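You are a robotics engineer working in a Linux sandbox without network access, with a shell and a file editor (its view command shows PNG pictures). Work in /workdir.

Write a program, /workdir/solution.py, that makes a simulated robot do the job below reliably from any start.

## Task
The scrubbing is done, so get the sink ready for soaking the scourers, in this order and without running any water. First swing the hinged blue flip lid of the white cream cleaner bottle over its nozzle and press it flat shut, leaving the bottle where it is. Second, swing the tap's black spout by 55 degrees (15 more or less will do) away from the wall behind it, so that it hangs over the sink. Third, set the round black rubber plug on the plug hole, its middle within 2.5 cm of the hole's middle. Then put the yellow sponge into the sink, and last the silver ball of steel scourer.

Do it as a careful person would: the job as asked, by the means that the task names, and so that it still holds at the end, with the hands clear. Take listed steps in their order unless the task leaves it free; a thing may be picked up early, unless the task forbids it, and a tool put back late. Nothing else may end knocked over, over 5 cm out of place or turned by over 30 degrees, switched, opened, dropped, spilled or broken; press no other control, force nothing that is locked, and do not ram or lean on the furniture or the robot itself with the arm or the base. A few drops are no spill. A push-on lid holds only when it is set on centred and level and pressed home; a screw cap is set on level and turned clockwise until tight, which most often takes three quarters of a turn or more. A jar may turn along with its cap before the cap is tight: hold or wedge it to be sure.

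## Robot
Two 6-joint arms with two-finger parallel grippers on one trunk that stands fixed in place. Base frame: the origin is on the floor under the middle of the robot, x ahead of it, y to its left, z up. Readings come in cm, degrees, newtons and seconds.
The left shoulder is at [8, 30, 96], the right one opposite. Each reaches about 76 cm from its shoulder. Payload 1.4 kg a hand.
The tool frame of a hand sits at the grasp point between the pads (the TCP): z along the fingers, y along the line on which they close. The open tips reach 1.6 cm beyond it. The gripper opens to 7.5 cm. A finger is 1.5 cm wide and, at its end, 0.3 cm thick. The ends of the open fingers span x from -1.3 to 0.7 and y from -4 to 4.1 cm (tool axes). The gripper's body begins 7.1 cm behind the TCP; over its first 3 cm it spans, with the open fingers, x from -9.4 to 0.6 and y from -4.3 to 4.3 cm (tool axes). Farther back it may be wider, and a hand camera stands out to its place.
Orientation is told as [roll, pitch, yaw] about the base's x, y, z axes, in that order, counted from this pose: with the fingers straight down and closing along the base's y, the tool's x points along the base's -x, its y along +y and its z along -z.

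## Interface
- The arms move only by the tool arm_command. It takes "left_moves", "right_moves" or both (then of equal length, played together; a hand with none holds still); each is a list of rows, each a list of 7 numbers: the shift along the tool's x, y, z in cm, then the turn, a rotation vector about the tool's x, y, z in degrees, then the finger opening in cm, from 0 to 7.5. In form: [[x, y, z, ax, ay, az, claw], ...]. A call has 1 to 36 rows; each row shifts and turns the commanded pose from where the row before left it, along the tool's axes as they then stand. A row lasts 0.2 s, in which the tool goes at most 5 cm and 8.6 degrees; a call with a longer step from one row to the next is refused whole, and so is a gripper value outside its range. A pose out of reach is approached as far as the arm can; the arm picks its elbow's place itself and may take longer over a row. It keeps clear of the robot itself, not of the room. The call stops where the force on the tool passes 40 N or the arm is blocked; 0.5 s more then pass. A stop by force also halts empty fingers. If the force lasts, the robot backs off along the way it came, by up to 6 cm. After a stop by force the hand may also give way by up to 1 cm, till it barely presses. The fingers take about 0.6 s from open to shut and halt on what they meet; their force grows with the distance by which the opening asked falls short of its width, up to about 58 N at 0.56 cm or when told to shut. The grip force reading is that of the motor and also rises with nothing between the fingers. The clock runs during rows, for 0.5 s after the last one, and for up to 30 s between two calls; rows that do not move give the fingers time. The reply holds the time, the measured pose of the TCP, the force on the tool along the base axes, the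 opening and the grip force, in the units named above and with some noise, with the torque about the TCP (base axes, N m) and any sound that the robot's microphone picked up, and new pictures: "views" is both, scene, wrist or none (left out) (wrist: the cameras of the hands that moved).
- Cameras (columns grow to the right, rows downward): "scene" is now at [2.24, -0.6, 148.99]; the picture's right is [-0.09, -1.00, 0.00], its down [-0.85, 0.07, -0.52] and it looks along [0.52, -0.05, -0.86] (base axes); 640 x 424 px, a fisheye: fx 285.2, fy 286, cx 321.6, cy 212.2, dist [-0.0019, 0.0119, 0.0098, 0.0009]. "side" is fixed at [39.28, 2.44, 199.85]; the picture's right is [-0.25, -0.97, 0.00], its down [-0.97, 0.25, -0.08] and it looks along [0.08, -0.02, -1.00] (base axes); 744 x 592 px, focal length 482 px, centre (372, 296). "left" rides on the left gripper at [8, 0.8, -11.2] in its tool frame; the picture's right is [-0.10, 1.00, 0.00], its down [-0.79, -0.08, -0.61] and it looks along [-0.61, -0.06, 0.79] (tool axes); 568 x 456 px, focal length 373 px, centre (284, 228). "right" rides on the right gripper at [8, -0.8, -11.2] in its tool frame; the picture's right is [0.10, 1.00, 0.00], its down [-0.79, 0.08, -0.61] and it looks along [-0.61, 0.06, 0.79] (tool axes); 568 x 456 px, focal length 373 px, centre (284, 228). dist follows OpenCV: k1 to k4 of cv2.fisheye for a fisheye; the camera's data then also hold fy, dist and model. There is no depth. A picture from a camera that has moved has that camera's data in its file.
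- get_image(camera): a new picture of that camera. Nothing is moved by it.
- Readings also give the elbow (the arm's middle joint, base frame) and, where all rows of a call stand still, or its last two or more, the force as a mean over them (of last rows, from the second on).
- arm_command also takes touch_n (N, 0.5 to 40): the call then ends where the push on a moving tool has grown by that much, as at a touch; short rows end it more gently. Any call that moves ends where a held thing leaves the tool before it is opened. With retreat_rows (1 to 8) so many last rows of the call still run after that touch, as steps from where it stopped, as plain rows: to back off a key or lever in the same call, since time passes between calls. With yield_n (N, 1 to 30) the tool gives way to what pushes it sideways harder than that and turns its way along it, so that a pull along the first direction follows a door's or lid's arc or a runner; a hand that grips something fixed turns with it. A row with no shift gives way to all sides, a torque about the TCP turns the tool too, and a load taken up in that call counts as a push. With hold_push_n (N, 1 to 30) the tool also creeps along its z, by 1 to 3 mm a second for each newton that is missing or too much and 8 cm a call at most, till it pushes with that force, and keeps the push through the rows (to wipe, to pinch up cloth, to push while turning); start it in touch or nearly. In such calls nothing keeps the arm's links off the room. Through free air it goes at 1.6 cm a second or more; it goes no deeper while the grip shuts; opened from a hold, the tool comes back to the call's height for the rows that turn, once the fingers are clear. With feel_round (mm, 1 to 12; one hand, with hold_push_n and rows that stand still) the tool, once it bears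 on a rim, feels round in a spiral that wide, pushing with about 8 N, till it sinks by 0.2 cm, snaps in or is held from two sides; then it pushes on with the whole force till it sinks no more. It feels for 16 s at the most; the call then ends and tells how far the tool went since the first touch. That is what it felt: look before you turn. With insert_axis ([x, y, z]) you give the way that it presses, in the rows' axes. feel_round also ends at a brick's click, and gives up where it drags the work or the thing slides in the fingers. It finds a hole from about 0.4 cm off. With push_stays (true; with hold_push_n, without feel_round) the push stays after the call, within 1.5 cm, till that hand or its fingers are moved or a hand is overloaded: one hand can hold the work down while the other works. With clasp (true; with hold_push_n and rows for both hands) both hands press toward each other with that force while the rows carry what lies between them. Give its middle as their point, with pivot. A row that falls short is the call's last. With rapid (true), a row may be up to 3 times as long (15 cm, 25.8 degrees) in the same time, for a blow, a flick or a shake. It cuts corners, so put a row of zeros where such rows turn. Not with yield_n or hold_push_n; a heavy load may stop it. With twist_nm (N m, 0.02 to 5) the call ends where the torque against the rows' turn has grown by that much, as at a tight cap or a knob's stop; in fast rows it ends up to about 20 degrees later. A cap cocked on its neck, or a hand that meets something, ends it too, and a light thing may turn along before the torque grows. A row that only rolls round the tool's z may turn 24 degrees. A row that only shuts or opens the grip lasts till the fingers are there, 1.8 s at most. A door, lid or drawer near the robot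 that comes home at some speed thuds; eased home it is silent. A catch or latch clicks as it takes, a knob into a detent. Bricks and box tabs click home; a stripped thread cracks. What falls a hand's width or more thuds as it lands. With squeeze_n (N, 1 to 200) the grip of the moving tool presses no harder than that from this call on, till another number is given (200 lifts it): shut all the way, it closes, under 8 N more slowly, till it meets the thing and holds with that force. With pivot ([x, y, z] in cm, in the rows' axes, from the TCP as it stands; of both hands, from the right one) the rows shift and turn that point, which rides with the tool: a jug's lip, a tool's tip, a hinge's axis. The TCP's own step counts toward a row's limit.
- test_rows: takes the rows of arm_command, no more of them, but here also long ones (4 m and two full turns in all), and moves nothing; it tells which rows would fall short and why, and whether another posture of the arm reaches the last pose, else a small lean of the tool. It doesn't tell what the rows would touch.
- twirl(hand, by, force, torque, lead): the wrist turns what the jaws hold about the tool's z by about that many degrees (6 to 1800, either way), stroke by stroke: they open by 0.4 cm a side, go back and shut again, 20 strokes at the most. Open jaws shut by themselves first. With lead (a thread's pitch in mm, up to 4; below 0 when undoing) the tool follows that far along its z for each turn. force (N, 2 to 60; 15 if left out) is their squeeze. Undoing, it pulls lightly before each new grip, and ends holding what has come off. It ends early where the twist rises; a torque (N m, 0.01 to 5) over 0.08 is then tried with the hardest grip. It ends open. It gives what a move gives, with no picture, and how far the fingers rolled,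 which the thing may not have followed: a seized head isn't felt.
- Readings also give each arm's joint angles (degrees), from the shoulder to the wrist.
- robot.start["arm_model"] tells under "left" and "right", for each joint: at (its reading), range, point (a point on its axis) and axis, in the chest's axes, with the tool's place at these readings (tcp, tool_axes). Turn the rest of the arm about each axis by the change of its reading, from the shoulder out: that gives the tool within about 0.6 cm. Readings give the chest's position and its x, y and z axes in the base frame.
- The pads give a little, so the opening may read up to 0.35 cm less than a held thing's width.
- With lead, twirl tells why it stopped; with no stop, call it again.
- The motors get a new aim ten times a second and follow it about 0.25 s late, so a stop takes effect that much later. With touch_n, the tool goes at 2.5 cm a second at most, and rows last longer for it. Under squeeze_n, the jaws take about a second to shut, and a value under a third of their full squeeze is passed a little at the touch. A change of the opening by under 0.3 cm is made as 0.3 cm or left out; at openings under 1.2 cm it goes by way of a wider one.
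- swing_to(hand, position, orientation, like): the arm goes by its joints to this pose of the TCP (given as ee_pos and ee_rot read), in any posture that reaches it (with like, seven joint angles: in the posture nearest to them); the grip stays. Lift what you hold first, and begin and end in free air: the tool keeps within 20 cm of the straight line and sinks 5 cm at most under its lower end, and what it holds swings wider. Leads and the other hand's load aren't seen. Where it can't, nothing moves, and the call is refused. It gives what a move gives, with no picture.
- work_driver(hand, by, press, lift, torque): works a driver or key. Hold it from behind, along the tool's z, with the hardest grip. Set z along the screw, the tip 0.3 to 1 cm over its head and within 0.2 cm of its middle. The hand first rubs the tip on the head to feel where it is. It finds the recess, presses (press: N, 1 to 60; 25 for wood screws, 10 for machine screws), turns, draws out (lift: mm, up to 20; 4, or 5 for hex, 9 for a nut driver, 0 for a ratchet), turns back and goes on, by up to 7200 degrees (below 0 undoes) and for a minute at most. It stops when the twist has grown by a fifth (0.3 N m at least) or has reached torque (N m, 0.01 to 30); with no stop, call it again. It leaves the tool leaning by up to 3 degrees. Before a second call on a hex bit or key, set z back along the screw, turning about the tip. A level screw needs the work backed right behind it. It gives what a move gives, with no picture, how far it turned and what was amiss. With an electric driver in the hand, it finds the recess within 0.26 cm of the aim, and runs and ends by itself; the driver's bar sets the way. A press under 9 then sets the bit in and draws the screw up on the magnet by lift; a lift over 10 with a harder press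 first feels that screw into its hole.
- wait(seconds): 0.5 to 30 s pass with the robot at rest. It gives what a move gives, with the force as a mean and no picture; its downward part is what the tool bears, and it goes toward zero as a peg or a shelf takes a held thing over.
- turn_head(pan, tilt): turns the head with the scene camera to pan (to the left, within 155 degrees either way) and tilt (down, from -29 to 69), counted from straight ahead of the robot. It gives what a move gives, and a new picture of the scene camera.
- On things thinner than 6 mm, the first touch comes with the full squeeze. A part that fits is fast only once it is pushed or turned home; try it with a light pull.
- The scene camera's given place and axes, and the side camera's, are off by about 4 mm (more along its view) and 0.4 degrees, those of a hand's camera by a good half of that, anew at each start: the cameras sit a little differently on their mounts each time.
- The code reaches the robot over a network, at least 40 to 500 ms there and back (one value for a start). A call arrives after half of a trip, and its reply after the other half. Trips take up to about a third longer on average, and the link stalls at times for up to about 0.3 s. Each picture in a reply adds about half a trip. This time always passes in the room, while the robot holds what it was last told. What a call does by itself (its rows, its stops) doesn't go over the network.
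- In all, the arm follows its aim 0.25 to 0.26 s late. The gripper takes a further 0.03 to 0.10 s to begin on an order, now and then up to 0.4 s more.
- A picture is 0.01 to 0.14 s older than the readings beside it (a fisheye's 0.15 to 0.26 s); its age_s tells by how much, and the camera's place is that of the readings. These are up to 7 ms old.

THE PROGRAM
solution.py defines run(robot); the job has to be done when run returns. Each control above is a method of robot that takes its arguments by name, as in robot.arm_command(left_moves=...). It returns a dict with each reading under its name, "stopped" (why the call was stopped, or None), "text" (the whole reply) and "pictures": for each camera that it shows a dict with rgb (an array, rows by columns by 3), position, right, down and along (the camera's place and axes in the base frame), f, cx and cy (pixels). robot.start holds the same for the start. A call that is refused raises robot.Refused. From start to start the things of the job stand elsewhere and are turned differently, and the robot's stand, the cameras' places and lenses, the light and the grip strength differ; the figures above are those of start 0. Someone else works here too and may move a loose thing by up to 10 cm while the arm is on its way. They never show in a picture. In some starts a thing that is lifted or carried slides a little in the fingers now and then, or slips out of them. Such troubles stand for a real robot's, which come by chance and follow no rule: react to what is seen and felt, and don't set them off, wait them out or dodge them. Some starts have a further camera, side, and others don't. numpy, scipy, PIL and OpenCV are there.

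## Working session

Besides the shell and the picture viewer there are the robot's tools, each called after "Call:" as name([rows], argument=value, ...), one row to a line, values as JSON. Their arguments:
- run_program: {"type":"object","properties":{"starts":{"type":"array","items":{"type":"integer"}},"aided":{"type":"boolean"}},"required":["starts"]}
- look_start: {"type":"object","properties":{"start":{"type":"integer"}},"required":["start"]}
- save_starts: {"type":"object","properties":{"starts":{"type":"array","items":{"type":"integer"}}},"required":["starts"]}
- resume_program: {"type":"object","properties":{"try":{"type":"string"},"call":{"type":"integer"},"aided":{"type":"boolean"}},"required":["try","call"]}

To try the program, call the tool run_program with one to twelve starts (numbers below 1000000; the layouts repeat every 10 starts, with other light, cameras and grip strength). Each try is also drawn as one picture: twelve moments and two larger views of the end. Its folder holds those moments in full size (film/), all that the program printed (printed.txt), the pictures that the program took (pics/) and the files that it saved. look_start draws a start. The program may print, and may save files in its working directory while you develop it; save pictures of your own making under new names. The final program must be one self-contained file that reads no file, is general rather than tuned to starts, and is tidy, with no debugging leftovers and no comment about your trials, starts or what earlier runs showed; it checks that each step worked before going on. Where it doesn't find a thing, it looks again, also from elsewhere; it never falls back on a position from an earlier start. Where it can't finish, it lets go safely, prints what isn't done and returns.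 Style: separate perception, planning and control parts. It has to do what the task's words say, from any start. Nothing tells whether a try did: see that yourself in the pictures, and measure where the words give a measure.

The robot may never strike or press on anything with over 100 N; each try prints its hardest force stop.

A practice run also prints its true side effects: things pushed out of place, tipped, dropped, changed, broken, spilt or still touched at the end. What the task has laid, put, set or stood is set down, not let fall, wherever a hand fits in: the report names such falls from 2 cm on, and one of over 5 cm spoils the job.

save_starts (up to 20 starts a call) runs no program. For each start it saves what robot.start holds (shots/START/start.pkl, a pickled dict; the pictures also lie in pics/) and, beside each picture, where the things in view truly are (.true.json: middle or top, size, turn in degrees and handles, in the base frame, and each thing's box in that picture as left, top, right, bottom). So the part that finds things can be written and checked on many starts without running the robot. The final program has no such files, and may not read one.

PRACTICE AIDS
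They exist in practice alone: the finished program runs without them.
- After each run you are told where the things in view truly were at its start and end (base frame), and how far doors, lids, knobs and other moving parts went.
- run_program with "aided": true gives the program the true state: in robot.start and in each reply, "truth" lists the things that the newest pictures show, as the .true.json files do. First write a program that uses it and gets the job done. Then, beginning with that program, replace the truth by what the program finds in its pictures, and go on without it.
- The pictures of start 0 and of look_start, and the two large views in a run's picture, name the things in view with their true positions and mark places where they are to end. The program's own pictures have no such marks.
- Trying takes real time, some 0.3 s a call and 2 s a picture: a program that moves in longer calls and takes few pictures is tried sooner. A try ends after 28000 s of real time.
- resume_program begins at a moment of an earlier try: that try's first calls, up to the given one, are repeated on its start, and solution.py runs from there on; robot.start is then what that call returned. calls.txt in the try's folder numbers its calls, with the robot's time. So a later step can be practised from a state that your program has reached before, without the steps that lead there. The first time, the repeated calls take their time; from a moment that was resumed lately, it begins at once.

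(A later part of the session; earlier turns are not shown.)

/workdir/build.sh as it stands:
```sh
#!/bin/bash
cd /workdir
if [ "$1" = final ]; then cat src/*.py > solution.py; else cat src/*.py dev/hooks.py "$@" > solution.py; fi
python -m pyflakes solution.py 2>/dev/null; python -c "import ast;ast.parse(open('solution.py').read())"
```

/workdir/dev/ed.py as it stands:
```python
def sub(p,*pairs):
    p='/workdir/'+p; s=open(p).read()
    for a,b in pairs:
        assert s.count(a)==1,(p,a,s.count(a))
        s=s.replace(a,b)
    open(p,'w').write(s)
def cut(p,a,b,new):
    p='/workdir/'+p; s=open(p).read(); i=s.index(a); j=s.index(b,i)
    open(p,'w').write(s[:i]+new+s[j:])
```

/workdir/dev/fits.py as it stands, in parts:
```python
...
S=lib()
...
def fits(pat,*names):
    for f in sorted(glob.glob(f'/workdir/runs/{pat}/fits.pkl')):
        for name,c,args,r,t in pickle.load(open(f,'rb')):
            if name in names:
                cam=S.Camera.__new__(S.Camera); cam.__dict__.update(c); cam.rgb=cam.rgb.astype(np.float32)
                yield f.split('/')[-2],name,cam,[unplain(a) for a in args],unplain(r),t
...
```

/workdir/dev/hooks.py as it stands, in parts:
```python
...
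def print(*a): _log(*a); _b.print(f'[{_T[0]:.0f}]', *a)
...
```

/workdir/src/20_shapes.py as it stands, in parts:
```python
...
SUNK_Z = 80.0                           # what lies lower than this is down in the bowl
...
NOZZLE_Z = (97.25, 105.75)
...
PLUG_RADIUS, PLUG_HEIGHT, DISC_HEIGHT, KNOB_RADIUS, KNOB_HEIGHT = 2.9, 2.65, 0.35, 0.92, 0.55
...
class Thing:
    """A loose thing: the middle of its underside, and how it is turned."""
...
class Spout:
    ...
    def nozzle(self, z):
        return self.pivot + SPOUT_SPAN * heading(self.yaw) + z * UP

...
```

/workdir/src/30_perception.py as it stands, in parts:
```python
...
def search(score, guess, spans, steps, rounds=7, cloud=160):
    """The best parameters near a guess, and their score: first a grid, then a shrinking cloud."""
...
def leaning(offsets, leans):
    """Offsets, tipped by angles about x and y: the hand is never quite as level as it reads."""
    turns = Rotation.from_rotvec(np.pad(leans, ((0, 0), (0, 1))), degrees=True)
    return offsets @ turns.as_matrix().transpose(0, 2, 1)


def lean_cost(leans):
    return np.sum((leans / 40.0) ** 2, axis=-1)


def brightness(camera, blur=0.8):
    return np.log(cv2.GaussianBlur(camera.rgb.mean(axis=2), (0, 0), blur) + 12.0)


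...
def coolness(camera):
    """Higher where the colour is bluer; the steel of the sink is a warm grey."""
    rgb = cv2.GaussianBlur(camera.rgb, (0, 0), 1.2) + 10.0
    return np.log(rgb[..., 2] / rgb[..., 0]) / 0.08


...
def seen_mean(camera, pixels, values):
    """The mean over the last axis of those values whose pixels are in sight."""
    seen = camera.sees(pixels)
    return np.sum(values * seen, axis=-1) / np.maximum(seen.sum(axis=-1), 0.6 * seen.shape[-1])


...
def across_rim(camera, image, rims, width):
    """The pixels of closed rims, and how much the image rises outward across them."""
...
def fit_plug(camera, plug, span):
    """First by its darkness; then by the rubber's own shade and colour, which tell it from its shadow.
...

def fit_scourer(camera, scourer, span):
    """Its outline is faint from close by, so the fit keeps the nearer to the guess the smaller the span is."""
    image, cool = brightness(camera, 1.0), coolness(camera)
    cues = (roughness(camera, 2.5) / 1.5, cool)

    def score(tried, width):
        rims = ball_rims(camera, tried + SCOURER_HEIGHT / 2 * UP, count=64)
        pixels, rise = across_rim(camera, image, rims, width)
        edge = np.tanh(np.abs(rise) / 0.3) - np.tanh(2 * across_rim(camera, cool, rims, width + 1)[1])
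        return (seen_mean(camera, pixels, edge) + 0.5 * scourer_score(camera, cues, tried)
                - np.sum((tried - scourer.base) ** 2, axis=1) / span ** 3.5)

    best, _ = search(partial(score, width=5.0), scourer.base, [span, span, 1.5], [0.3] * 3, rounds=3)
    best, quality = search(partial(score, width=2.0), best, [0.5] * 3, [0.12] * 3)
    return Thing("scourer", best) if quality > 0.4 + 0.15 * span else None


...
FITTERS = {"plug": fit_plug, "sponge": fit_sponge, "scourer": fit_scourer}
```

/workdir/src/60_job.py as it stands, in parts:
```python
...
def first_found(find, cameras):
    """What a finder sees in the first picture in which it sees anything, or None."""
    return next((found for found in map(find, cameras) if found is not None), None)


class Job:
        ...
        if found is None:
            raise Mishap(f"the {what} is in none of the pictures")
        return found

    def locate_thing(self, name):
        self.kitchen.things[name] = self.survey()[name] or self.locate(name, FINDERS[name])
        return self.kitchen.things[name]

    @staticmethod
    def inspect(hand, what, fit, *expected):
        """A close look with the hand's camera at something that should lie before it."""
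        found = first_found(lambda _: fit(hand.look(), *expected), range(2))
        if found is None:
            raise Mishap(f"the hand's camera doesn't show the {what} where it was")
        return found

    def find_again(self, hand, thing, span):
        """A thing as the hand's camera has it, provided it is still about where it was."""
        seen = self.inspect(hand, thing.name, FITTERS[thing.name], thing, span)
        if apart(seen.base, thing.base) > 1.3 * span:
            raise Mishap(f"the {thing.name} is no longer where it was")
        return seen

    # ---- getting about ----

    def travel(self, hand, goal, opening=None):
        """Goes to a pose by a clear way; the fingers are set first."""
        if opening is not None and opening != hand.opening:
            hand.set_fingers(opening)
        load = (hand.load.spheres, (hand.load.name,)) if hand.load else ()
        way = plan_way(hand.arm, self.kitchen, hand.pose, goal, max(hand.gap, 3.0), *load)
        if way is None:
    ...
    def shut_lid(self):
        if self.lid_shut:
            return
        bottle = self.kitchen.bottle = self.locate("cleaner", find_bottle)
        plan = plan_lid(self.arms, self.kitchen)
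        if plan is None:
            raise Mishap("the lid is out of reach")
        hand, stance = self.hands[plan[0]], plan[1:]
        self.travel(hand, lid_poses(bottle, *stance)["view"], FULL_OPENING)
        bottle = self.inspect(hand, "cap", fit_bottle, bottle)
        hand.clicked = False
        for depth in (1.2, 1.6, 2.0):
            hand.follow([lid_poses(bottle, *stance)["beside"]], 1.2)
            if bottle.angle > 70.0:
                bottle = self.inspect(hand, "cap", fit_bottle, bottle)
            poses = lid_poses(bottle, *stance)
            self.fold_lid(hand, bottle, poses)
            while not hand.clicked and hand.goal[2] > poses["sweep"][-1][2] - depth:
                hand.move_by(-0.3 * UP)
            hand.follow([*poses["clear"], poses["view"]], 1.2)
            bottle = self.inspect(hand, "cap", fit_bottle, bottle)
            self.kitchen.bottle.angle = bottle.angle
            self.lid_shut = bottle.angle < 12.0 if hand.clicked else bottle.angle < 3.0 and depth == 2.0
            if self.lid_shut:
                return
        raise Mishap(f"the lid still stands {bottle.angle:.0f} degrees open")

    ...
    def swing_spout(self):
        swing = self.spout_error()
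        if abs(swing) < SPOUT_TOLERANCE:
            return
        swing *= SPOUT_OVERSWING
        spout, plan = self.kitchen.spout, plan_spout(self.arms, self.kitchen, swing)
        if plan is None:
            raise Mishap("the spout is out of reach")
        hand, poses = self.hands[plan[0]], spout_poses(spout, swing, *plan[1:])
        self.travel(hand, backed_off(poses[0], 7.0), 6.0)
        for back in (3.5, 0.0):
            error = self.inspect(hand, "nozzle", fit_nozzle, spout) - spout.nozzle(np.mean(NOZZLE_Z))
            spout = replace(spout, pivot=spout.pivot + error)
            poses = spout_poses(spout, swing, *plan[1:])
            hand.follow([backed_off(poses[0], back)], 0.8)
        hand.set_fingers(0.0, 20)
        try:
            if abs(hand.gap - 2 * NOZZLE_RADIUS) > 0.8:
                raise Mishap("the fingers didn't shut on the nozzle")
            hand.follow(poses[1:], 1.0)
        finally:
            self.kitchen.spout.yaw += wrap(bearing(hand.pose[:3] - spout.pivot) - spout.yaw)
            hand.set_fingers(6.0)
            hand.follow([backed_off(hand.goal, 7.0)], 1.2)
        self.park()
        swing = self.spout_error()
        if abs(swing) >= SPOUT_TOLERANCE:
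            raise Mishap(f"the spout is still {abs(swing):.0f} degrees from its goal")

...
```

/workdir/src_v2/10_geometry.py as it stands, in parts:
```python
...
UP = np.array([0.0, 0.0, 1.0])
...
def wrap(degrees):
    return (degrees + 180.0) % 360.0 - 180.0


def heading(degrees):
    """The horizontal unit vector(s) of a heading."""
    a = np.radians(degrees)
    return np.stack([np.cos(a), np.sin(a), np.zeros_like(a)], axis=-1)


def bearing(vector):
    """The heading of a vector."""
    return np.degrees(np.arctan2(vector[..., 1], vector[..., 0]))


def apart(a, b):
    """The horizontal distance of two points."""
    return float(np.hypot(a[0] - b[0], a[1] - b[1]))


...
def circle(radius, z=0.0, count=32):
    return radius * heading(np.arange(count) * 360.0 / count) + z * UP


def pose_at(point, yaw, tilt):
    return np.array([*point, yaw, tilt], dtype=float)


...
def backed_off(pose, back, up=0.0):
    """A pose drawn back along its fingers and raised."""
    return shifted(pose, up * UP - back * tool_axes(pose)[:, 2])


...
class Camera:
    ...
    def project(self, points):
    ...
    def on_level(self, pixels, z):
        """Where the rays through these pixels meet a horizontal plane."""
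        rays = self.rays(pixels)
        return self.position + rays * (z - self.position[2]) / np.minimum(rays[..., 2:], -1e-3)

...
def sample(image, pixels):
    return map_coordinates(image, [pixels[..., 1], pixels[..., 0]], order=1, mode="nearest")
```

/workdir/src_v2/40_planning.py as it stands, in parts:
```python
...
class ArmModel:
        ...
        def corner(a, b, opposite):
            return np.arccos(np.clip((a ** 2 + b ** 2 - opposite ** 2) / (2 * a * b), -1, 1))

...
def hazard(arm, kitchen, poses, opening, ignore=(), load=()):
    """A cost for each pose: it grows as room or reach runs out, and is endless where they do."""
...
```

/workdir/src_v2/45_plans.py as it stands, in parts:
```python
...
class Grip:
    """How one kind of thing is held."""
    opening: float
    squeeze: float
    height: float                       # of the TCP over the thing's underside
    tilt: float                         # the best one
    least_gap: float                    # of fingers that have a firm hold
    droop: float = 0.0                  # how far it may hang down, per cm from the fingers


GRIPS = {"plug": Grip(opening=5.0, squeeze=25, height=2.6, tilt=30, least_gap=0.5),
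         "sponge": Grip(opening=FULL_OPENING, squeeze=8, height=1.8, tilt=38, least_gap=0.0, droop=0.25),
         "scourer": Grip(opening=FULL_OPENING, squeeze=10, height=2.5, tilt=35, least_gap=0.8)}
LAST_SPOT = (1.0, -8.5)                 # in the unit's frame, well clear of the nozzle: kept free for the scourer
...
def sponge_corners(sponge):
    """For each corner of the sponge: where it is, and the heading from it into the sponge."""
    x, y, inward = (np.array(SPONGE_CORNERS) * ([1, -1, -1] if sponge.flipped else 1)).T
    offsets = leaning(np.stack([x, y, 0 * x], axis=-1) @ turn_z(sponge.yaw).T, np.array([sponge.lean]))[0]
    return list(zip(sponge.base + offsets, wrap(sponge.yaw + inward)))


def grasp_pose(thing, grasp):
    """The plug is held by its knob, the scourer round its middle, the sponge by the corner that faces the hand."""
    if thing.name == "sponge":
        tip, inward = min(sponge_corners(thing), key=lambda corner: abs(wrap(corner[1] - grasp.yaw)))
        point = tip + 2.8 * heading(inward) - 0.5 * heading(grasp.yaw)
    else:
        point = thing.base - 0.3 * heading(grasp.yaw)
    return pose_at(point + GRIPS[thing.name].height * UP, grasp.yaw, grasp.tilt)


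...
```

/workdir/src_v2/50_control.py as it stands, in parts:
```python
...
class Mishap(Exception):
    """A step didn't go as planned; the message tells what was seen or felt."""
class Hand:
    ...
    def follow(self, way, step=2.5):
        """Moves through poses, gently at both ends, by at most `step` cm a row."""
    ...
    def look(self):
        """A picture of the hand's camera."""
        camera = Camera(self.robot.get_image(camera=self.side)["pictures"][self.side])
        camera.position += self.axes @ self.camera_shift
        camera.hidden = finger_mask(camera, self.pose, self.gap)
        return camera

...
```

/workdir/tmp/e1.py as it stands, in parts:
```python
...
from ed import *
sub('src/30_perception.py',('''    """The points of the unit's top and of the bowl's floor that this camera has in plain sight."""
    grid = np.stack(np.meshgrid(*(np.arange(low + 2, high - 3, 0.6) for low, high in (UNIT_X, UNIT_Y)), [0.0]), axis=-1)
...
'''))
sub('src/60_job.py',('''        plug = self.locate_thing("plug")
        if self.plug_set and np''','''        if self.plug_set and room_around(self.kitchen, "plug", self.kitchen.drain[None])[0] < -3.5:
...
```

```bash
cd /workdir && cat dev/data.py dev/h2.py dev/r4.py | head -120; sed -n '/^def fit_plug/,/^def plug_off/p' src_v2/30_perception.py
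```

```text
import pickle,glob,os,sys,numpy as np,cv2
np.set_printoptions(precision=2,suppress=True,linewidth=170)
def lib(*extra):
    ns={'__name__':'sol'}
    import types
    m=types.ModuleType('sol'); sys.modules['sol']=m
    for f in sorted(glob.glob('/workdir/src/*.py'))+list(extra): exec(compile(open(f).read(),f,'exec'),m.__dict__)
    return m
def items(*tags,pat='*'):
    for f in sorted(glob.glob(f'/workdir/runs/{pat}/data.pkl')):
        for tag,pic,rd,T in pickle.load(open(f,'rb')):
            if tag in tags: yield f.split('/')[-2],tag,pic,rd,T
def sheet(ims,n,out,sc=1.):
    ims=[cv2.resize(np.ascontiguousarray(i).astype(np.uint8),None,fx=sc,fy=sc,interpolation=cv2.INTER_AREA if sc<1 else cv2.INTER_CUBIC) for i in ims]
    H=max(i.shape[0] for i in ims); W=max(i.shape[1] for i in ims)
    ims=[np.pad(i if i.ndim==3 else np.dstack([i]*3),((0,H-i.shape[0]),(0,W-i.shape[1]),(0,0))) for i in ims]
    while len(ims)%n: ims.append(np.zeros_like(ims[0]))
    cv2.imwrite(out,np.vstack([np.hstack(ims[i:i+n]) for i in range(0,len(ims),n)])[...,::-1])
def label(im,s):
    im=np.ascontiguousarray(im).astype(np.uint8).copy(); cv2.putText(im,s,(3,14),0,0.5,(255,255,0),1); return im
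from scipy.spatial.transform import Rotation
def mount(side):
    ms=[]
    for s in [0,1,2,3,4,5,6,7,8,9]:
        st=pickle.load(open(f'/workdir/shots/{s}/start.pkl','rb')); p=st['pictures'][side]
        R=Rotation.from_euler('xyz',st[side+'_ee_rot'],degrees=True).as_matrix()@np.diag([-1.,1,-1])
        ms.append(np.vstack([(np.array(p['position'])-st[side+'_ee_pos'])@R,np.array([p['right'],p['down'],p['along']])@R]))
    m=np.mean(ms,0); u,_,v=np.linalg.svd(m[1:]); return m[0],u@v
MOUNT={s:mount(s) for s in('left','right')}
def tool_of(p,side):
    A=np.array([p['right'],p['down'],p['along']]); o,M=MOUNT[side]
    R=A.T@M
    return np.array(p['position'])-R@o,R
LOG=[]
def report(name,*v):
    if len(v)==2 and isinstance(v[0],np.ndarray) and v[0].size>100:
        s,p=v; i=np.argmax(s); far=np.linalg.norm(p[:,:3]-p[i,:3],axis=1)>5; j=np.argmax(np.where(far,s,-9)); v=(s[i],s[j],p[j,:3].round(0))
    LOG.append(name+' '+' '.join(str(np.round(x,2)) for x in v))
def log():
    s=' | '.join(LOG); LOG.clear(); return s
import sys; sys.path.insert(0,'/workdir/dev')
from fits import *
ims=[]
lo,hi=(float(v) for v in (sys.argv[3].split(',') if len(sys.argv)>3 else (0,1e9)))
for x in fits(sys.argv[1],*sys.argv[2].split(',')):
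    if lo<=x[5]<=hi: ims.append(label((x[2].rgb.astype(np.uint8) if x[1].startswith('shows') else draw(*x))[:300],f'{x[0]} {x[1]} {x[5]:.0f}'))
sheet(ims[:30],5,'/workdir/tmp/m.png',0.68)
import sys; sys.path.insert(0,'/workdir/dev')
from r3 import *
kw=eval(sys.argv[1])
Y=[x for x in fits('0[12]*','fit_plug') if x[3][0].base[2]>80 and len(x[3])==2 and x[0]>='015']
def two(i):
    x=Y[i]; return S.fit_x(x[2],*x[3],**kw)
with Pool(2) as p: R=p.map(two,range(len(Y)))
ims=[]
for x,(b,q,l) in zip(Y,R):
    f=x[4]; d=np.linalg.norm(b-f.base) if f else 9
    if d>.45 or q<.4:
        c=x[2]; im=cv2.resize(np.clip(255*(c.rgb/255)**.6,0,255).astype(np.uint8),None,fx=2,fy=2)
        for B,col in ((f and f.base,(255,0,0)),(b,(0,255,0))):
            if B is not None:
                for a in c.project(np.vstack([B+S.circle(2.9,.3),B+S.circle(.92,2.65,10)])): cv2.circle(im,tuple(int(round(2*v+.5)) for v in a),1,col,-1)
        p=(2*c.project(b)).astype(int); y0=max(p[1]-140,0); x0=max(p[0]-170,0)
        ims.append(label(im[y0:y0+320,x0:x0+340],f'{x[0]} {x[5]:.0f} d{d:.1f} q{q:.2f}')); print(x[0],round(x[5]),x[3][0].base,f and f.base,b,round(q,2))
print(len(Y)); sheet(ims[:24],6,'/workdir/tmp/m.png',1.0)
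def fit_plug(camera, plug, span):
    """First by its darkness; then by the rubber's own shade, which tells it from its shadow."""
    image, cool = brightness(camera, 1.0), coolness(camera)
    best, _ = search(partial(plug_score, camera, image, width=7.0), [*plug.base, 0, 0],
                     [span, span, min(span, 1.8), 0, 0], [0.3, 0.3, 0.45, 2, 2], rounds=3)
    rubber = camera.project(best[:3] + circle(PLUG_RADIUS - 1.1, DISC_HEIGHT, 24))
    unlike = np.tanh(np.hypot((image - np.median(sample(image, rubber))) / 0.45,
                              (cool - np.median(sample(cool, rubber))) / 2.5))
    disc, knob = circle(PLUG_RADIUS, 0.0, 48), circle(KNOB_RADIUS, PLUG_HEIGHT - KNOB_HEIGHT, 16)
    away = heading(bearing(best[:3] - camera.position))
    for ring, height in ((disc, DISC_HEIGHT), (knob, KNOB_HEIGHT)):
        ring[ring @ away > 0, 2] += height

    def score(tried, width):
        rims = [tried[:, None, :3] + leaning(ring, tried[:, 3:]) for ring in (disc, knob)]
        pixels, rise = across_rim(camera, image, rims[1], width)
        return (seen_mean(camera, *across_rim(camera, unlike, rims[0], width))
                - 0.25 * seen_mean(camera, pixels, np.tanh(rise / 0.5)) - lean_cost(tried[:, 3:]))

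    best, _ = search(partial(score, width=3.0), [*best[:3], 0, 0], [1.6, 1.6, 1.6, 0, 0], [0.16, 0.16, 0.2, 2, 2], 4)
    best, quality = search(partial(score, width=2.0), best, [0] * 5, [0.1, 0.1, 0.1, 1.5, 1.5])
    stem = np.array([(PLUG_HEIGHT - KNOB_HEIGHT) * UP])
    return Thing("plug", best[:3] + (leaning(stem, best[None, 3:]) - stem)[0, 0]) if quality > 0.35 else None


def plug_off_drain(camera, drain):
```

```bash
cd /workdir && python - <<'E'
import sys; sys.path.insert(0,'dev')
from ed import *
cut('src/30_perception.py','def fit_plug(','def fit_scourer(','''def fit_plug(camera, plug, span, by_colour=0.5):
    """First by its darkness; then by the rubber's own shade and colour, which tell it from its shadow.

    In the bowl it may lean on the rounded edge of the floor; the place given is the one under its knob.
    """
    image, cool, may_lean = brightness(camera, 1.0), coolness(camera), plug.base[2] < SUNK_Z
    rough, _ = search(partial(plug_score, camera, image, width=7.0), [*plug.base, 0, 0],
                      [span, span, min(span, 1.8), 0, 0], [0.3, 0.3, 0.45, 2, 2], rounds=3)
    rubber = camera.project(rough[:3] + circle(PLUG_RADIUS - 1.1, DISC_HEIGHT, 24))
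    shade, warmth = image - np.median(sample(image, rubber)), np.median(sample(cool, rubber)) - cool
    unlike = (1 - by_colour) * np.tanh(np.hypot(shade / 0.45, warmth / 2.5)) + by_colour * np.clip(warmth / 1.2, 0, 1)
    disc, knob = circle(PLUG_RADIUS, 0.0, 48), circle(KNOB_RADIUS, PLUG_HEIGHT - KNOB_HEIGHT, 16)
    away = heading(bearing(rough[:3] - camera.position))
    for ring, height in ((disc, DISC_HEIGHT), (knob, KNOB_HEIGHT)):
        ring[ring @ away > 0, 2] += height

    def score(tried, width):
        rims = [tried[:, None, :3] + leaning(ring, tried[:, 3:]) for ring in (disc, knob)]
        pixels, rise = across_rim(camera, image, rims[1], width)
        return (seen_mean(camera, *across_rim(camera, unlike, rims[0], width))
                - 0.1 * seen_mean(camera, pixels, np.tanh(rise / 0.5))
                - (0.15 if may_lean else 1.0) * lean_cost(tried[:, 3:]))

    def fit_from(lean):
        near, _ = search(partial(score, width=5.0), [*rough[:3], *lean], [2.4, 2.4, 1.6, 0, 0], [0.3, 0.3, 0.3, 4, 4])
        return search(partial(score, width=2.0), near, [0] * 5, [0.15, 0.15, 0.15, 2, 2], rounds=10)

    leans = [(0.0, 0.0), *circle(18.0, 0.0, 6)[:, :2]] if may_lean else [(0.0, 0.0)]
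    best, quality = max(map(fit_from, leans), key=lambda fit: fit[1])
    stem = np.array([(PLUG_HEIGHT - KNOB_HEIGHT) * UP])
    return Thing("plug", best[:3] + (leaning(stem, best[None, 3:]) - stem)[0, 0]) if quality > 0.35 else None


def plug_off_drain(camera, drain):
    """How far the plug lies beside the plug hole, or None; its height is taken from the hole's.

    The chrome ring has the rubber's colour, so only the shade tells them apart.
    """
    plug = fit_plug(camera, Thing("plug", drain + 0.4 * UP), 3.0, by_colour=0.0)
    return plug and apart(camera.on_level(camera.project(plug.base), drain[2] + 0.4), drain)


''')
E
cat > dev/u1.py <<'E'
import sys; sys.path.insert(0,'/workdir/dev')
from fits import *
from multiprocessing import Pool
X=[]
last={}
for x in fits('0[12]*','fit_plug','fit_drain'):
    if x[0]<'015': continue
    if x[1]=='fit_drain':
        if x[4] is not None: last[x[0]]=x[4]; X.append(('neg',x,x[4]))
    elif x[0] in last and np.allclose(x[3][0].base,last[x[0]]+[0,0,.4]): X.append(('pos',x,last[x[0]]))
Q=[]
_s=S.search
def s(*a,**k):
    r=_s(*a,**k); Q.append(r[1]); return r
S.search=s
def one(i):
    k,x,d=X[i]; Q.clear(); p=S.fit_plug(x[2],S.Thing('plug',d+[0,0,.4]),3.0,by_colour=float(sys.argv[1]))
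    e=None if p is None else (x[2].on_level(x[2].project(p.base),d[2]+.4)-d)[:2]
    return k,x[0],round(max(Q[2::2]),2),round(Q[0],2),e
with Pool(2) as p: R=p.map(one,range(len(X)))
print('neg',sorted((r[2],r[3]) for r in R if r[0]=='neg')[-8:], max(r[3] for r in R if r[0]=='neg'))
for r in R:
    if r[0]=='pos': print(r)
E
time python dev/u1.py 0
```

```text
neg [(0.38, 0.66), (0.39, 0.58), (0.4, 0.62), (0.4, 0.63), (0.4, 0.64), (0.41, 0.6), (0.41, 0.66), (0.42, 0.59)] 0.67
('pos', '023_start133', 0.55, 0.88, array([-0.42, -0.49]))
('pos', '024_start130', 0.6, 0.86, array([-0.44, -0.41]))
('pos', '024_start132', 0.66, 0.81, array([0.37, 0.34]))
('pos', '024_start132', 0.47, 0.87, array([ 0.25, -0.16]))
('pos', '024_start135', 0.52, 0.84, array([-0.43, -0.5 ]))
('pos', '024_start139', 0.62, 0.86, array([0.62, 0.86]))
('pos', '025_start141', 0.54, 0.85, array([-0.12, -0.27]))
('pos', '025_start141', 0.52, 0.88, array([-0.11, -0.28]))
('pos', '025_start142', 0.57, 0.87, array([-0.19, -0.43]))
('pos', '025_start143', 0.59, 0.92, array([-0.32, -0.15]))
('pos', '025_start143', 0.59, 0.85, array([-0.33, -0.14]))
('pos', '025_start144', 0.53, 0.89, array([-0.26, -0.13]))
('pos', '025_start144', 0.52, 0.89, array([-0.26, -0.06]))
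('pos', '025_start145', 0.52, 0.89, array([0.16, 0.02]))
('pos', '025_start146', 0.52, 0.9, array([-0.17, -0.2 ]))
('pos', '025_start147', 0.54, 0.88, array([-0.27,  0.02]))
('pos', '025_start149', 0.49, 0.87, array([ 0.12, -0.05]))
real	1m3.185s
user	1m18.009s
sys	0m19.339s
```

```bash
cd /workdir && python dev/u1.py 0.25; grep -h "fit_plug" runs/02[2-5]*/log.txt | head -5; cat > dev/u2.py <<'E'
import sys; sys.path.insert(0,'/workdir/dev')
from fits import *
from functools import partial
from multiprocessing import Pool
X=[x for x in fits('0[12]*','fit_plug') if x[0]>='015' and len(x[3])==2]
def one(i):
    x=X[i]; plug,span=x[3]; c=x[2]
    r,q=S.search(partial(S.plug_score,c,S.brightness(c,1.0),width=7.0),[*plug.base,0,0],[span,span,min(span,1.8),0,0],[.3,.3,.45,2,2],rounds=3)
    return round(q,2),x[0],round(x[5]),round(plug.base[2]),span,x[4] is not None
with Pool(2) as p: R=p.map(one,range(len(X)))
for r in sorted(R)[:30]: print(r)
print(len(R))
E
python dev/u2.py
```

```text
neg [(0.35, 0.62), (0.35, 0.64), (0.35, 0.66), (0.36, 0.5), (0.36, 0.59), (0.38, 0.58), (0.41, 0.63), (0.42, 0.59)] 0.67
('pos', '023_start133', 0.49, 0.88, array([-0.43, -0.49]))
('pos', '024_start130', 0.53, 0.86, array([-0.46, -0.41]))
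('pos', '024_start132', 0.56, 0.81, array([0.37, 0.34]))
('pos', '024_start132', 0.4, 0.87, array([ 0.24, -0.16]))
('pos', '024_start135', 0.5, 0.84, array([-0.43, -0.5 ]))
('pos', '024_start139', 0.56, 0.86, array([0.65, 0.85]))
('pos', '025_start141', 0.46, 0.85, array([-0.09, -0.23]))
('pos', '025_start141', 0.44, 0.88, array([-0.1 , -0.27]))
('pos', '025_start142', 0.52, 0.87, array([-0.2 , -0.45]))
('pos', '025_start143', 0.47, 0.92, array([-0.31, -0.14]))
('pos', '025_start143', 0.46, 0.85, array([-0.32, -0.13]))
('pos', '025_start144', 0.42, 0.89, array([-0.25, -0.1 ]))
('pos', '025_start144', 0.42, 0.89, array([-0.26, -0.06]))
('pos', '025_start145', 0.45, 0.89, array([0.15, 0.09]))
('pos', '025_start146', 0.42, 0.9, array([-0.14, -0.18]))
('pos', '025_start147', 0.52, 0.88, array([-0.62, -0.32]))
('pos', '025_start149', 0.42, 0.87, array([ 0.12, -0.04]))
  [127] fit_plug -> [46.55 17.26 86.23] yaw 0 q=[0.66, 0.54]
  [131] fit_plug -> [46.95 17.51 86.2 ] yaw 0 q=[0.68, 0.59]
  [134] fit_plug -> [46.91 17.19 86.36] yaw 0 q=[0.75, 0.68]
  [164] fit_plug -> [ 55.92 -18.53  71.56] yaw 0 q=[0.47, 0.43]
  [142] fit_plug -> [44.19  1.7  85.45] yaw 0 q=[0.69, 0.62]
(0.27, '023_start130', 153, 86, 3.0, False)
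(0.3, '019_start110', 129, 86, 3.0, False)
(0.3, '023_start130', 153, 86, 3.0, False)
(0.31, '019_start110', 129, 86, 3.0, False)
(0.56, '023_start130', 264, 72, 3.0, False)
(0.56, '023_start130', 264, 72, 3.0, False)
(0.56, '024_start139', 205, 73, 1.5, True)
(0.57, '019_start116', 135, 87, 1.5, True)
(0.57, '024_start139', 201, 73, 1.5, True)
(0.57, '025_start146', 142, 87, 1.5, True)
(0.6, '022_start126', 153, 87, 1.5, True)
(0.6, '023_start130', 304, 72, 3.0, False)
(0.6, '025_start147', 130, 87, 1.5, True)
(0.61, '022_start126', 175, 86, 3.0, True)
(0.61, '023_start130', 304, 72, 3.0, False)
(0.62, '015_start1', 161, 86, 1.5, True)
(0.62, '023_start130', 220, 72, 3.0, False)
(0.62, '023_start130', 220, 72, 3.0, False)
(0.62, '023_start130', 242, 72, 3.0, False)
(0.62, '023_start130', 242, 72, 3.0, False)
(0.62, '023_start130', 283, 72, 3.0, False)
(0.62, '024_start137', 134, 87, 1.5, True)
(0.63, '023_start130', 283, 72, 3.0, False)
(0.63, '023_start130', 325, 72, 3.0, False)
(0.64, '019_start116', 258, 87, 1.5, True)
(0.64, '023_start130', 325, 72, 3.0, False)
(0.65, '019_start116', 192, 87, 1.5, True)
(0.65, '019_start116', 222, 87, 1.5, True)
(0.65, '022_start121', 134, 86, 1.5, True)
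(0.65, '024_start135', 132, 86, 1.5, True)
228
```

```bash
cd /workdir && cat > dev/u3.py <<'E'
import sys; sys.path.insert(0,'/workdir/dev')
from fits import *
from functools import partial
from multiprocessing import Pool
X=[];last={}
for x in fits('0[12]*','fit_plug','fit_drain'):
    if x[0]<'015': continue
    if x[1]=='fit_drain':
        if x[4] is not None: last[x[0]]=x[4]; X.append(('neg',x,x[4]))
    elif x[0] in last and np.linalg.norm(x[3][0].base-last[x[0]])<1.0: X.append(('pos',x,last[x[0]]))
def one(i):
    k,x,d=X[i]; c=x[2]; im=S.brightness(c,1.0)
    r,q=S.search(partial(S.plug_score,c,im,width=7.0),[*(d+[0,0,.4]),0,0],[3,3,1.8,0,0],[.3,.3,.45,2,2],rounds=3)
    r2,q2=S.search(partial(S.plug_score,c,im,width=3.0),r,[0]*5,[.15,.15,.15,2,2])
    f=lambda b:(c.on_level(c.project(b[:3]),d[2]+.4)-d)[:2]
    p=S.fit_plug(c,S.Thing('plug',d+[0,0,.4]),3.0,by_colour=0.) if k=='pos' else None
    return k,x[0],round(x[5]),round(q,2),round(q2,2),f(r),f(r2),p and f(p.base)
with Pool(2) as p: R=p.map(one,range(len(X)))
print('neg',max(r[3] for r in R if r[0]=='neg'),max(r[4] for r in R if r[0]=='neg'))
for r in R:
    if r[0]=='pos': print(*r[1:])
E
python dev/u3.py
```

```text
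neg 0.67 0.71
015_start1 192 0.92 0.83 [-0.84 -0.18] [-1.05  0.02] [-0.08  0.01]
015_start3 173 0.92 0.79 [-0.04  0.  ] [0.25 0.18] [0.39 0.22]
018_start100 185 0.81 0.74 [-1.02 -0.16] [-1.02 -0.05] [-0.23  0.3 ]
018_start106 210 0.89 0.81 [-0.57 -0.44] [-0.73 -0.33] [-0.   -0.01]
019_start110 179 0.92 0.85 [-0.78 -0.45] [-0.78 -0.33] [ 0.01 -0.09]
019_start112 156 0.84 0.77 [-0.62 -0.5 ] [-0.6  -0.63] [-0.16 -0.23]
019_start113 166 0.9 0.85 [-0.85 -0.65] [-0.65 -0.54] [-0.44 -0.28]
019_start116 289 0.86 0.78 [-0.95 -0.64] [-0.82 -0.72] [-0.3  -0.19]
019_start119 175 0.88 0.82 [-0.57  0.18] [-0.59 -0.1 ] [-0.1   0.36]
022_start121 164 0.91 0.82 [-0.85 -0.35] [-0.95 -0.29] [ 0.06 -0.09]
022_start122 182 0.85 0.78 [-0.57 -0.46] [-0.61 -0.38] [-0.46 -0.39]
022_start123 146 0.94 0.86 [-0.24 -0.24] [-0.11 -0.1 ] [0.03 0.04]
022_start124 150 0.89 0.81 [-0.91 -0.56] [-0.97 -0.77] [-0.26 -0.16]
022_start125 146 0.89 0.82 [ 0.01 -0.05] [0.12 0.13] [0.31 0.49]
022_start126 228 0.86 0.77 [-1.04 -0.37] [-0.98 -0.41] [-0.23  0.18]
022_start127 147 0.87 0.81 [-0.49 -0.73] [-0.59 -0.7 ] [-0.53 -0.59]
022_start128 151 0.84 0.76 [-0.77 -0.52] [-0.7  -0.52] [-0.04 -0.02]
022_start128 170 0.76 0.71 [-1.18 -1.17] [-0.96 -1.02] None
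022_start128 170 0.75 0.69 [-1.22 -1.12] [-1.02 -1.28] None
022_start128 199 0.8 0.75 [-0.41 -0.7 ] [-0.37 -0.73] [-0.17 -0.53]
023_start133 264 0.88 0.8 [-0.38 -0.39] [-0.36 -0.63] [-0.42 -0.49]
024_start130 214 0.86 0.82 [-0.54 -0.42] [-0.65 -0.44] [-0.44 -0.41]
024_start132 216 0.81 0.76 [-0.23  0.11] [0.1  0.32] [0.37 0.34]
024_start132 393 0.87 0.79 [-0.3  -0.37] [-0.32 -0.31] [ 0.25 -0.16]
024_start135 202 0.84 0.79 [-0.59 -0.59] [-0.52 -0.7 ] [-0.43 -0.5 ]
024_start139 234 0.86 0.73 [0.22 0.55] [0.39 0.64] [0.62 0.86]
025_start141 166 0.85 0.76 [-0.92 -0.59] [-0.95 -0.45] [-0.12 -0.27]
025_start141 166 0.88 0.74 [-0.95 -0.53] [-0.91 -0.45] [-0.11 -0.28]
025_start142 171 0.87 0.83 [-0.62 -0.85] [-0.58 -0.71] [-0.19 -0.43]
025_start143 161 0.92 0.86 [-0.92 -0.52] [-0.97 -0.58] [-0.32 -0.15]
025_start143 161 0.85 0.86 [-0.99 -0.59] [-0.96 -0.56] [-0.33 -0.14]
025_start144 181 0.89 0.81 [-0.96 -0.53] [-0.99 -0.61] [-0.26 -0.13]
025_start144 181 0.89 0.83 [-0.95 -0.57] [-1.01 -0.62] [-0.26 -0.06]
025_start145 167 0.89 0.76 [-0.43 -0.59] [-0.57 -0.65] [0.16 0.02]
025_start146 172 0.9 0.86 [-0.68 -0.74] [-0.73 -0.69] [-0.17 -0.2 ]
025_start147 161 0.88 0.8 [-0.65 -0.19] [-0.63 -0.37] [-0.27  0.02]
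025_start149 180 0.87 0.82 [-0.73 -0.33] [-0.82 -0.2 ] [ 0.12 -0.05]
```

```bash
cd /workdir && python - <<'E'
import sys; sys.path.insert(0,'dev')
from ed import *
sub('src/30_perception.py',
 ('def fit_plug(camera, plug, span, by_colour=0.5):','def fit_plug(camera, plug, span, by_colour=0.5, least=0.35):'),
 ('[0, 0]) if quality > 0.35 else None\n\n\ndef plug_off','[0, 0]) if quality > least else None\n\n\ndef plug_off'),
 ('3.0, by_colour=0.0)','3.0, by_colour=0.0, least=0.44)'))
sub('src/45_plans.py',
 ('''    tilt: float                         # the best one
''','''    short: float                        # by how much the TCP stays short of the point that is aimed at
    tilt: float                         # the best one
'''),
 ('height=2.6, tilt=30','height=2.6, short=0.3, tilt=30'),
 ('height=1.8, tilt=38','height=1.8, short=0.5, tilt=38'),
 ('height=2.5, tilt=35','height=2.5, short=0.9, tilt=35'),
 ('''    if thing.name == "sponge":
        tip, inward = min(sponge_corners(thing), key=lambda corner: abs(wrap(corner[1] - grasp.yaw)))
        point = tip + 2.8 * heading(inward) - 0.5 * heading(grasp.yaw)
    else:
        point = thing.base - 0.3 * heading(grasp.yaw)
    return pose_at(point + GRIPS[thing.name].height * UP, grasp.yaw, grasp.tilt)
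''','''    grip, point = GRIPS[thing.name], thing.base
    if thing.name == "sponge":
        tip, inward = min(sponge_corners(thing), key=lambda corner: abs(wrap(corner[1] - grasp.yaw)))
        point = tip + 2.8 * heading(inward)
    return pose_at(point + grip.height * UP - grip.short * heading(grasp.yaw), grasp.yaw, grasp.tilt)
'''))
cut('src/60_job.py','    @staticmethod\n    def inspect(','    # ---- getting about','''    def glances(self, hand, roam):
        """Pictures of a hand's camera: two from where it is, then, if it may roam, from lower and from higher up."""
        yield hand.look()
        yield hand.look()
        for pose in [backed_off(hand.goal, 3.0, up) for up in (-2.5, 2.5) if roam]:
            if np.isfinite(hazard(hand.arm, self.kitchen, pose, hand.gap)):
                hand.follow([pose], 1.0)
                yield hand.look()

    def inspect(self, hand, what, fit, *expected, roam=False):
        """A close look with the hand's camera at something that should lie before it."""
        found = first_found(lambda camera: fit(camera, *expected), self.glances(hand, roam))
        if found is None:
            raise Mishap(f"the hand's camera doesn't show the {what} where it was")
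        return found

    def find_again(self, hand, thing, span, roam=False):
        """A thing as the hand's camera has it, provided it is still about where it was."""
        seen = self.inspect(hand, thing.name, FITTERS[thing.name], thing, span, roam=roam)
        if apart(seen.base, thing.base) > 1.3 * span:
            raise Mishap(f"the {thing.name} is no longer where it was")
        return seen

''')
E
grep -n "inspect\|find_again" src/60_job.py; grep -h "fit_nozzle" runs/02[25]*/log.txt | head -60
```

```text
73:    def inspect(self, hand, what, fit, *expected, roam=False):
80:    def find_again(self, hand, thing, span, roam=False):
82:        seen = self.inspect(hand, thing.name, FITTERS[thing.name], thing, span, roam=roam)
163:        bottle = self.inspect(hand, "cap", fit_bottle, bottle)
168:                bottle = self.inspect(hand, "cap", fit_bottle, bottle)
174:            bottle = self.inspect(hand, "cap", fit_bottle, bottle)
196:            error = self.inspect(hand, "nozzle", fit_nozzle, spout) - spout.nozzle(np.mean(NOZZLE_Z))
218:        thing = self.find_again(hand, thing, 3.0)
220:        thing = self.find_again(hand, thing, 1.5)
223:        self.find_again(hand, thing, 1.5)
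273:        self.drain_seen = self.inspect(hand, "plug hole", fit_drain, drain)
280:        return self.inspect(hand, "plug", plug_off_drain, self.drain_seen)
  [77] fit_nozzle -> [ 76.94 -22.55 101.34] q=[0.71, 0.65]
  [80] fit_nozzle -> [ 76.78 -23.12 101.43] q=[0.72, 0.63]
  [87] fit_nozzle -> [ 82.52 -27.61 101.06] q=[0.76, 0.61]
  [90] fit_nozzle -> [ 82.18 -28.07 101.16] q=[0.78, 0.64]
  [69] fit_nozzle -> [ 80.39 -32.72 103.69] q=[0.75, 0.73]
  [71] fit_nozzle -> [ 80.32 -33.15 103.54] q=[0.7, 0.65]
  [72] fit_nozzle -> [ 76.28 -27.42 102.42] q=[0.76, 0.65]
  [74] fit_nozzle -> [ 76.1  -27.43 102.34] q=[0.71, 0.61]
  [70] fit_nozzle -> [ 81.54 -32.36 101.58] q=[0.77, 0.67]
  [72] fit_nozzle -> [ 81.39 -32.31 101.55] q=[0.78, 0.69]
  [69] fit_nozzle -> [ 76.7  -22.38 102.22] q=[0.7, 0.67]
  [72] fit_nozzle -> [ 76.14 -22.99 102.1 ] q=[0.69, 0.6]
  [70] fit_nozzle -> [ 75.78 -27.6  103.23] q=[0.75, 0.67]
  [72] fit_nozzle -> [ 75.39 -27.7  103.09] q=[0.71, 0.6]
  [72] fit_nozzle -> [ 84.41 -32.47 100.46] q=[0.71, 0.61]
  [74] fit_nozzle -> [ 83.33 -32.56  99.93] q=[0.75, 0.65]
  [81] fit_nozzle -> [ 76.93 -22.59 101.36] q=[0.72, 0.65]
  [84] fit_nozzle -> [ 76.83 -23.09 101.4 ] q=[0.73, 0.65]
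  [86] fit_nozzle -> [ 81.83 -27.7  100.98] q=[0.75, 0.67]
  [89] fit_nozzle -> [ 82.2  -27.73 101.15] q=[0.75, 0.65]
  [81] fit_nozzle -> [ 79.86 -32.87 103.45] q=[0.77, 0.71]
  [83] fit_nozzle -> [ 80.09 -33.15 103.76] q=[0.76, 0.68]
  [90] fit_nozzle -> [ 76.26 -27.59 102.45] q=[0.71, 0.66]
  [94] fit_nozzle -> [ 75.87 -27.77 102.32] q=[0.69, 0.58]
  [83] fit_nozzle -> [ 81.79 -32.49 101.59] q=[0.76, 0.68]
  [86] fit_nozzle -> [ 81.53 -32.21 101.64] q=[0.78, 0.69]
  [86] fit_nozzle -> [ 76.46 -22.57 102.24] q=[0.72, 0.66]
  [89] fit_nozzle -> [ 76.15 -23.   102.16] q=[0.69, 0.59]
  [80] fit_nozzle -> [ 75.76 -27.53 103.21] q=[0.76, 0.68]
  [82] fit_nozzle -> [ 75.61 -27.92 103.11] q=[0.7, 0.6]
  [84] fit_nozzle -> None q=[0.52, 0.32]
  [84] fit_nozzle -> None q=[0.53, 0.34]
  [98] fit_nozzle -> None q=[0.53, 0.31]
  [98] fit_nozzle -> None q=[0.54, 0.31]
  [112] fit_nozzle -> None q=[0.53, 0.31]
  [112] fit_nozzle -> None q=[0.52, 0.29]
  [126] fit_nozzle -> None q=[0.49, 0.33]
  [126] fit_nozzle -> None q=[0.49, 0.32]
  [139] fit_nozzle -> None q=[0.51, 0.34]
  [139] fit_nozzle -> None q=[0.53, 0.33]
  [154] fit_nozzle -> None q=[0.52, 0.33]
  [154] fit_nozzle -> None q=[0.49, 0.33]
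  [168] fit_nozzle -> None q=[0.49, 0.33]
  [168] fit_nozzle -> None q=[0.51, 0.3]
  [182] fit_nozzle -> None q=[0.48, 0.33]
  [182] fit_nozzle -> None q=[0.53, 0.28]
  [90] fit_nozzle -> [ 83.92 -22.07 100.82] q=[0.65, 0.6]
  [93] fit_nozzle -> [ 82.74 -22.3  100.42] q=[0.8, 0.67]
```

```bash
cd /workdir && python - <<'E'
import sys; sys.path.insert(0,'dev')
from ed import *
sub('src/60_job.py',
 ('''FULL_OPENING)
        bottle = self.inspect(hand, "cap", fit_bottle, bottle)
''','''FULL_OPENING)
        bottle = self.inspect(hand, "cap", fit_bottle, bottle, roam=True)
'''),
 ('''poses["view"]], 1.2)
            bottle = self.inspect(hand, "cap", fit_bottle, bottle)
''','''poses["view"]], 1.2)
            bottle = self.inspect(hand, "cap", fit_bottle, bottle, roam=True)
'''),
 ('backed_off(poses[0], 7.0), 6.0)','backed_off(poses[0], 7.0, -2.5), 6.0)'),
 ('''            error = self.inspect(hand, "nozzle", fit_nozzle, spout) - spout.nozzle(np.mean(NOZZLE_Z))
            spout = replace(spout, pivot=spout.pivot + error)
''','''            nozzle = self.inspect(hand, "nozzle", fit_nozzle, spout, roam=True)
            spout = replace(spout, pivot=spout.pivot + nozzle - spout.nozzle(np.mean(NOZZLE_Z)))
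'''),
 ('self.find_again(hand, thing, 3.0)','self.find_again(hand, thing, 3.0, roam=True)'),
 ('''fit_drain, drain)
''','''fit_drain, drain, roam=True)
        self.drain_view = hand.goal
'''),
 ('plug_off_drain, self.drain_seen)','plug_off_drain, self.drain_seen, roam=True)'))
E
sed -n 150,205p src/60_job.py; ./build.sh
```

```text
            self.kitchen.bottle.angle = min(seen.angle, OPEN_LID)
            passed += stroke
        hand.follow(sweep[6:], 0.5)

    def shut_lid(self):
        if self.lid_shut:
            return
        bottle = self.kitchen.bottle = self.locate("cleaner", find_bottle)
        plan = plan_lid(self.arms, self.kitchen)
        if plan is None:
            raise Mishap("the lid is out of reach")
        hand, stance = self.hands[plan[0]], plan[1:]
        self.travel(hand, lid_poses(bottle, *stance)["view"], FULL_OPENING)
        bottle = self.inspect(hand, "cap", fit_bottle, bottle, roam=True)
        hand.clicked = False
        for depth in (1.2, 1.6, 2.0):
            hand.follow([lid_poses(bottle, *stance)["beside"]], 1.2)
            if bottle.angle > 70.0:
                bottle = self.inspect(hand, "cap", fit_bottle, bottle)
            poses = lid_poses(bottle, *stance)
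            self.fold_lid(hand, bottle, poses)
            while not hand.clicked and hand.goal[2] > poses["sweep"][-1][2] - depth:
                hand.move_by(-0.3 * UP)
            hand.follow([*poses["clear"], poses["view"]], 1.2)
            bottle = self.inspect(hand, "cap", fit_bottle, bottle, roam=True)
            self.kitchen.bottle.angle = bottle.angle
            self.lid_shut = bottle.angle < 12.0 if hand.clicked else bottle.angle < 3.0 and depth == 2.0
            if self.lid_shut:
                return
        raise Mishap(f"the lid still stands {bottle.angle:.0f} degrees open")

    def spout_error(self):
        self.kitchen.spout = self.locate("spout", find_spout)
        return wrap(self.spout_goal - self.kitchen.spout.yaw)

    def swing_spout(self):
        swing = self.spout_error()
        if abs(swing) < SPOUT_TOLERANCE:
            return
        swing *= SPOUT_OVERSWING
        spout, plan = self.kitchen.spout, plan_spout(self.arms, self.kitchen, swing)
        if plan is None:
            raise Mishap("the spout is out of reach")
        hand, poses = self.hands[plan[0]], spout_poses(spout, swing, *plan[1:])
        self.travel(hand, backed_off(poses[0], 7.0, -2.5), 6.0)
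        for back in (3.5, 0.0):
            nozzle = self.inspect(hand, "nozzle", fit_nozzle, spout, roam=True)
            spout = replace(spout, pivot=spout.pivot + nozzle - spout.nozzle(np.mean(NOZZLE_Z)))
            poses = spout_poses(spout, swing, *plan[1:])
            hand.follow([backed_off(poses[0], back)], 0.8)
        hand.set_fingers(0.0, 20)
        try:
            if abs(hand.gap - 2 * NOZZLE_RADIUS) > 0.8:
                raise Mishap("the fingers didn't shut on the nozzle")
            hand.follow(poses[1:], 1.0)
        finally:
```

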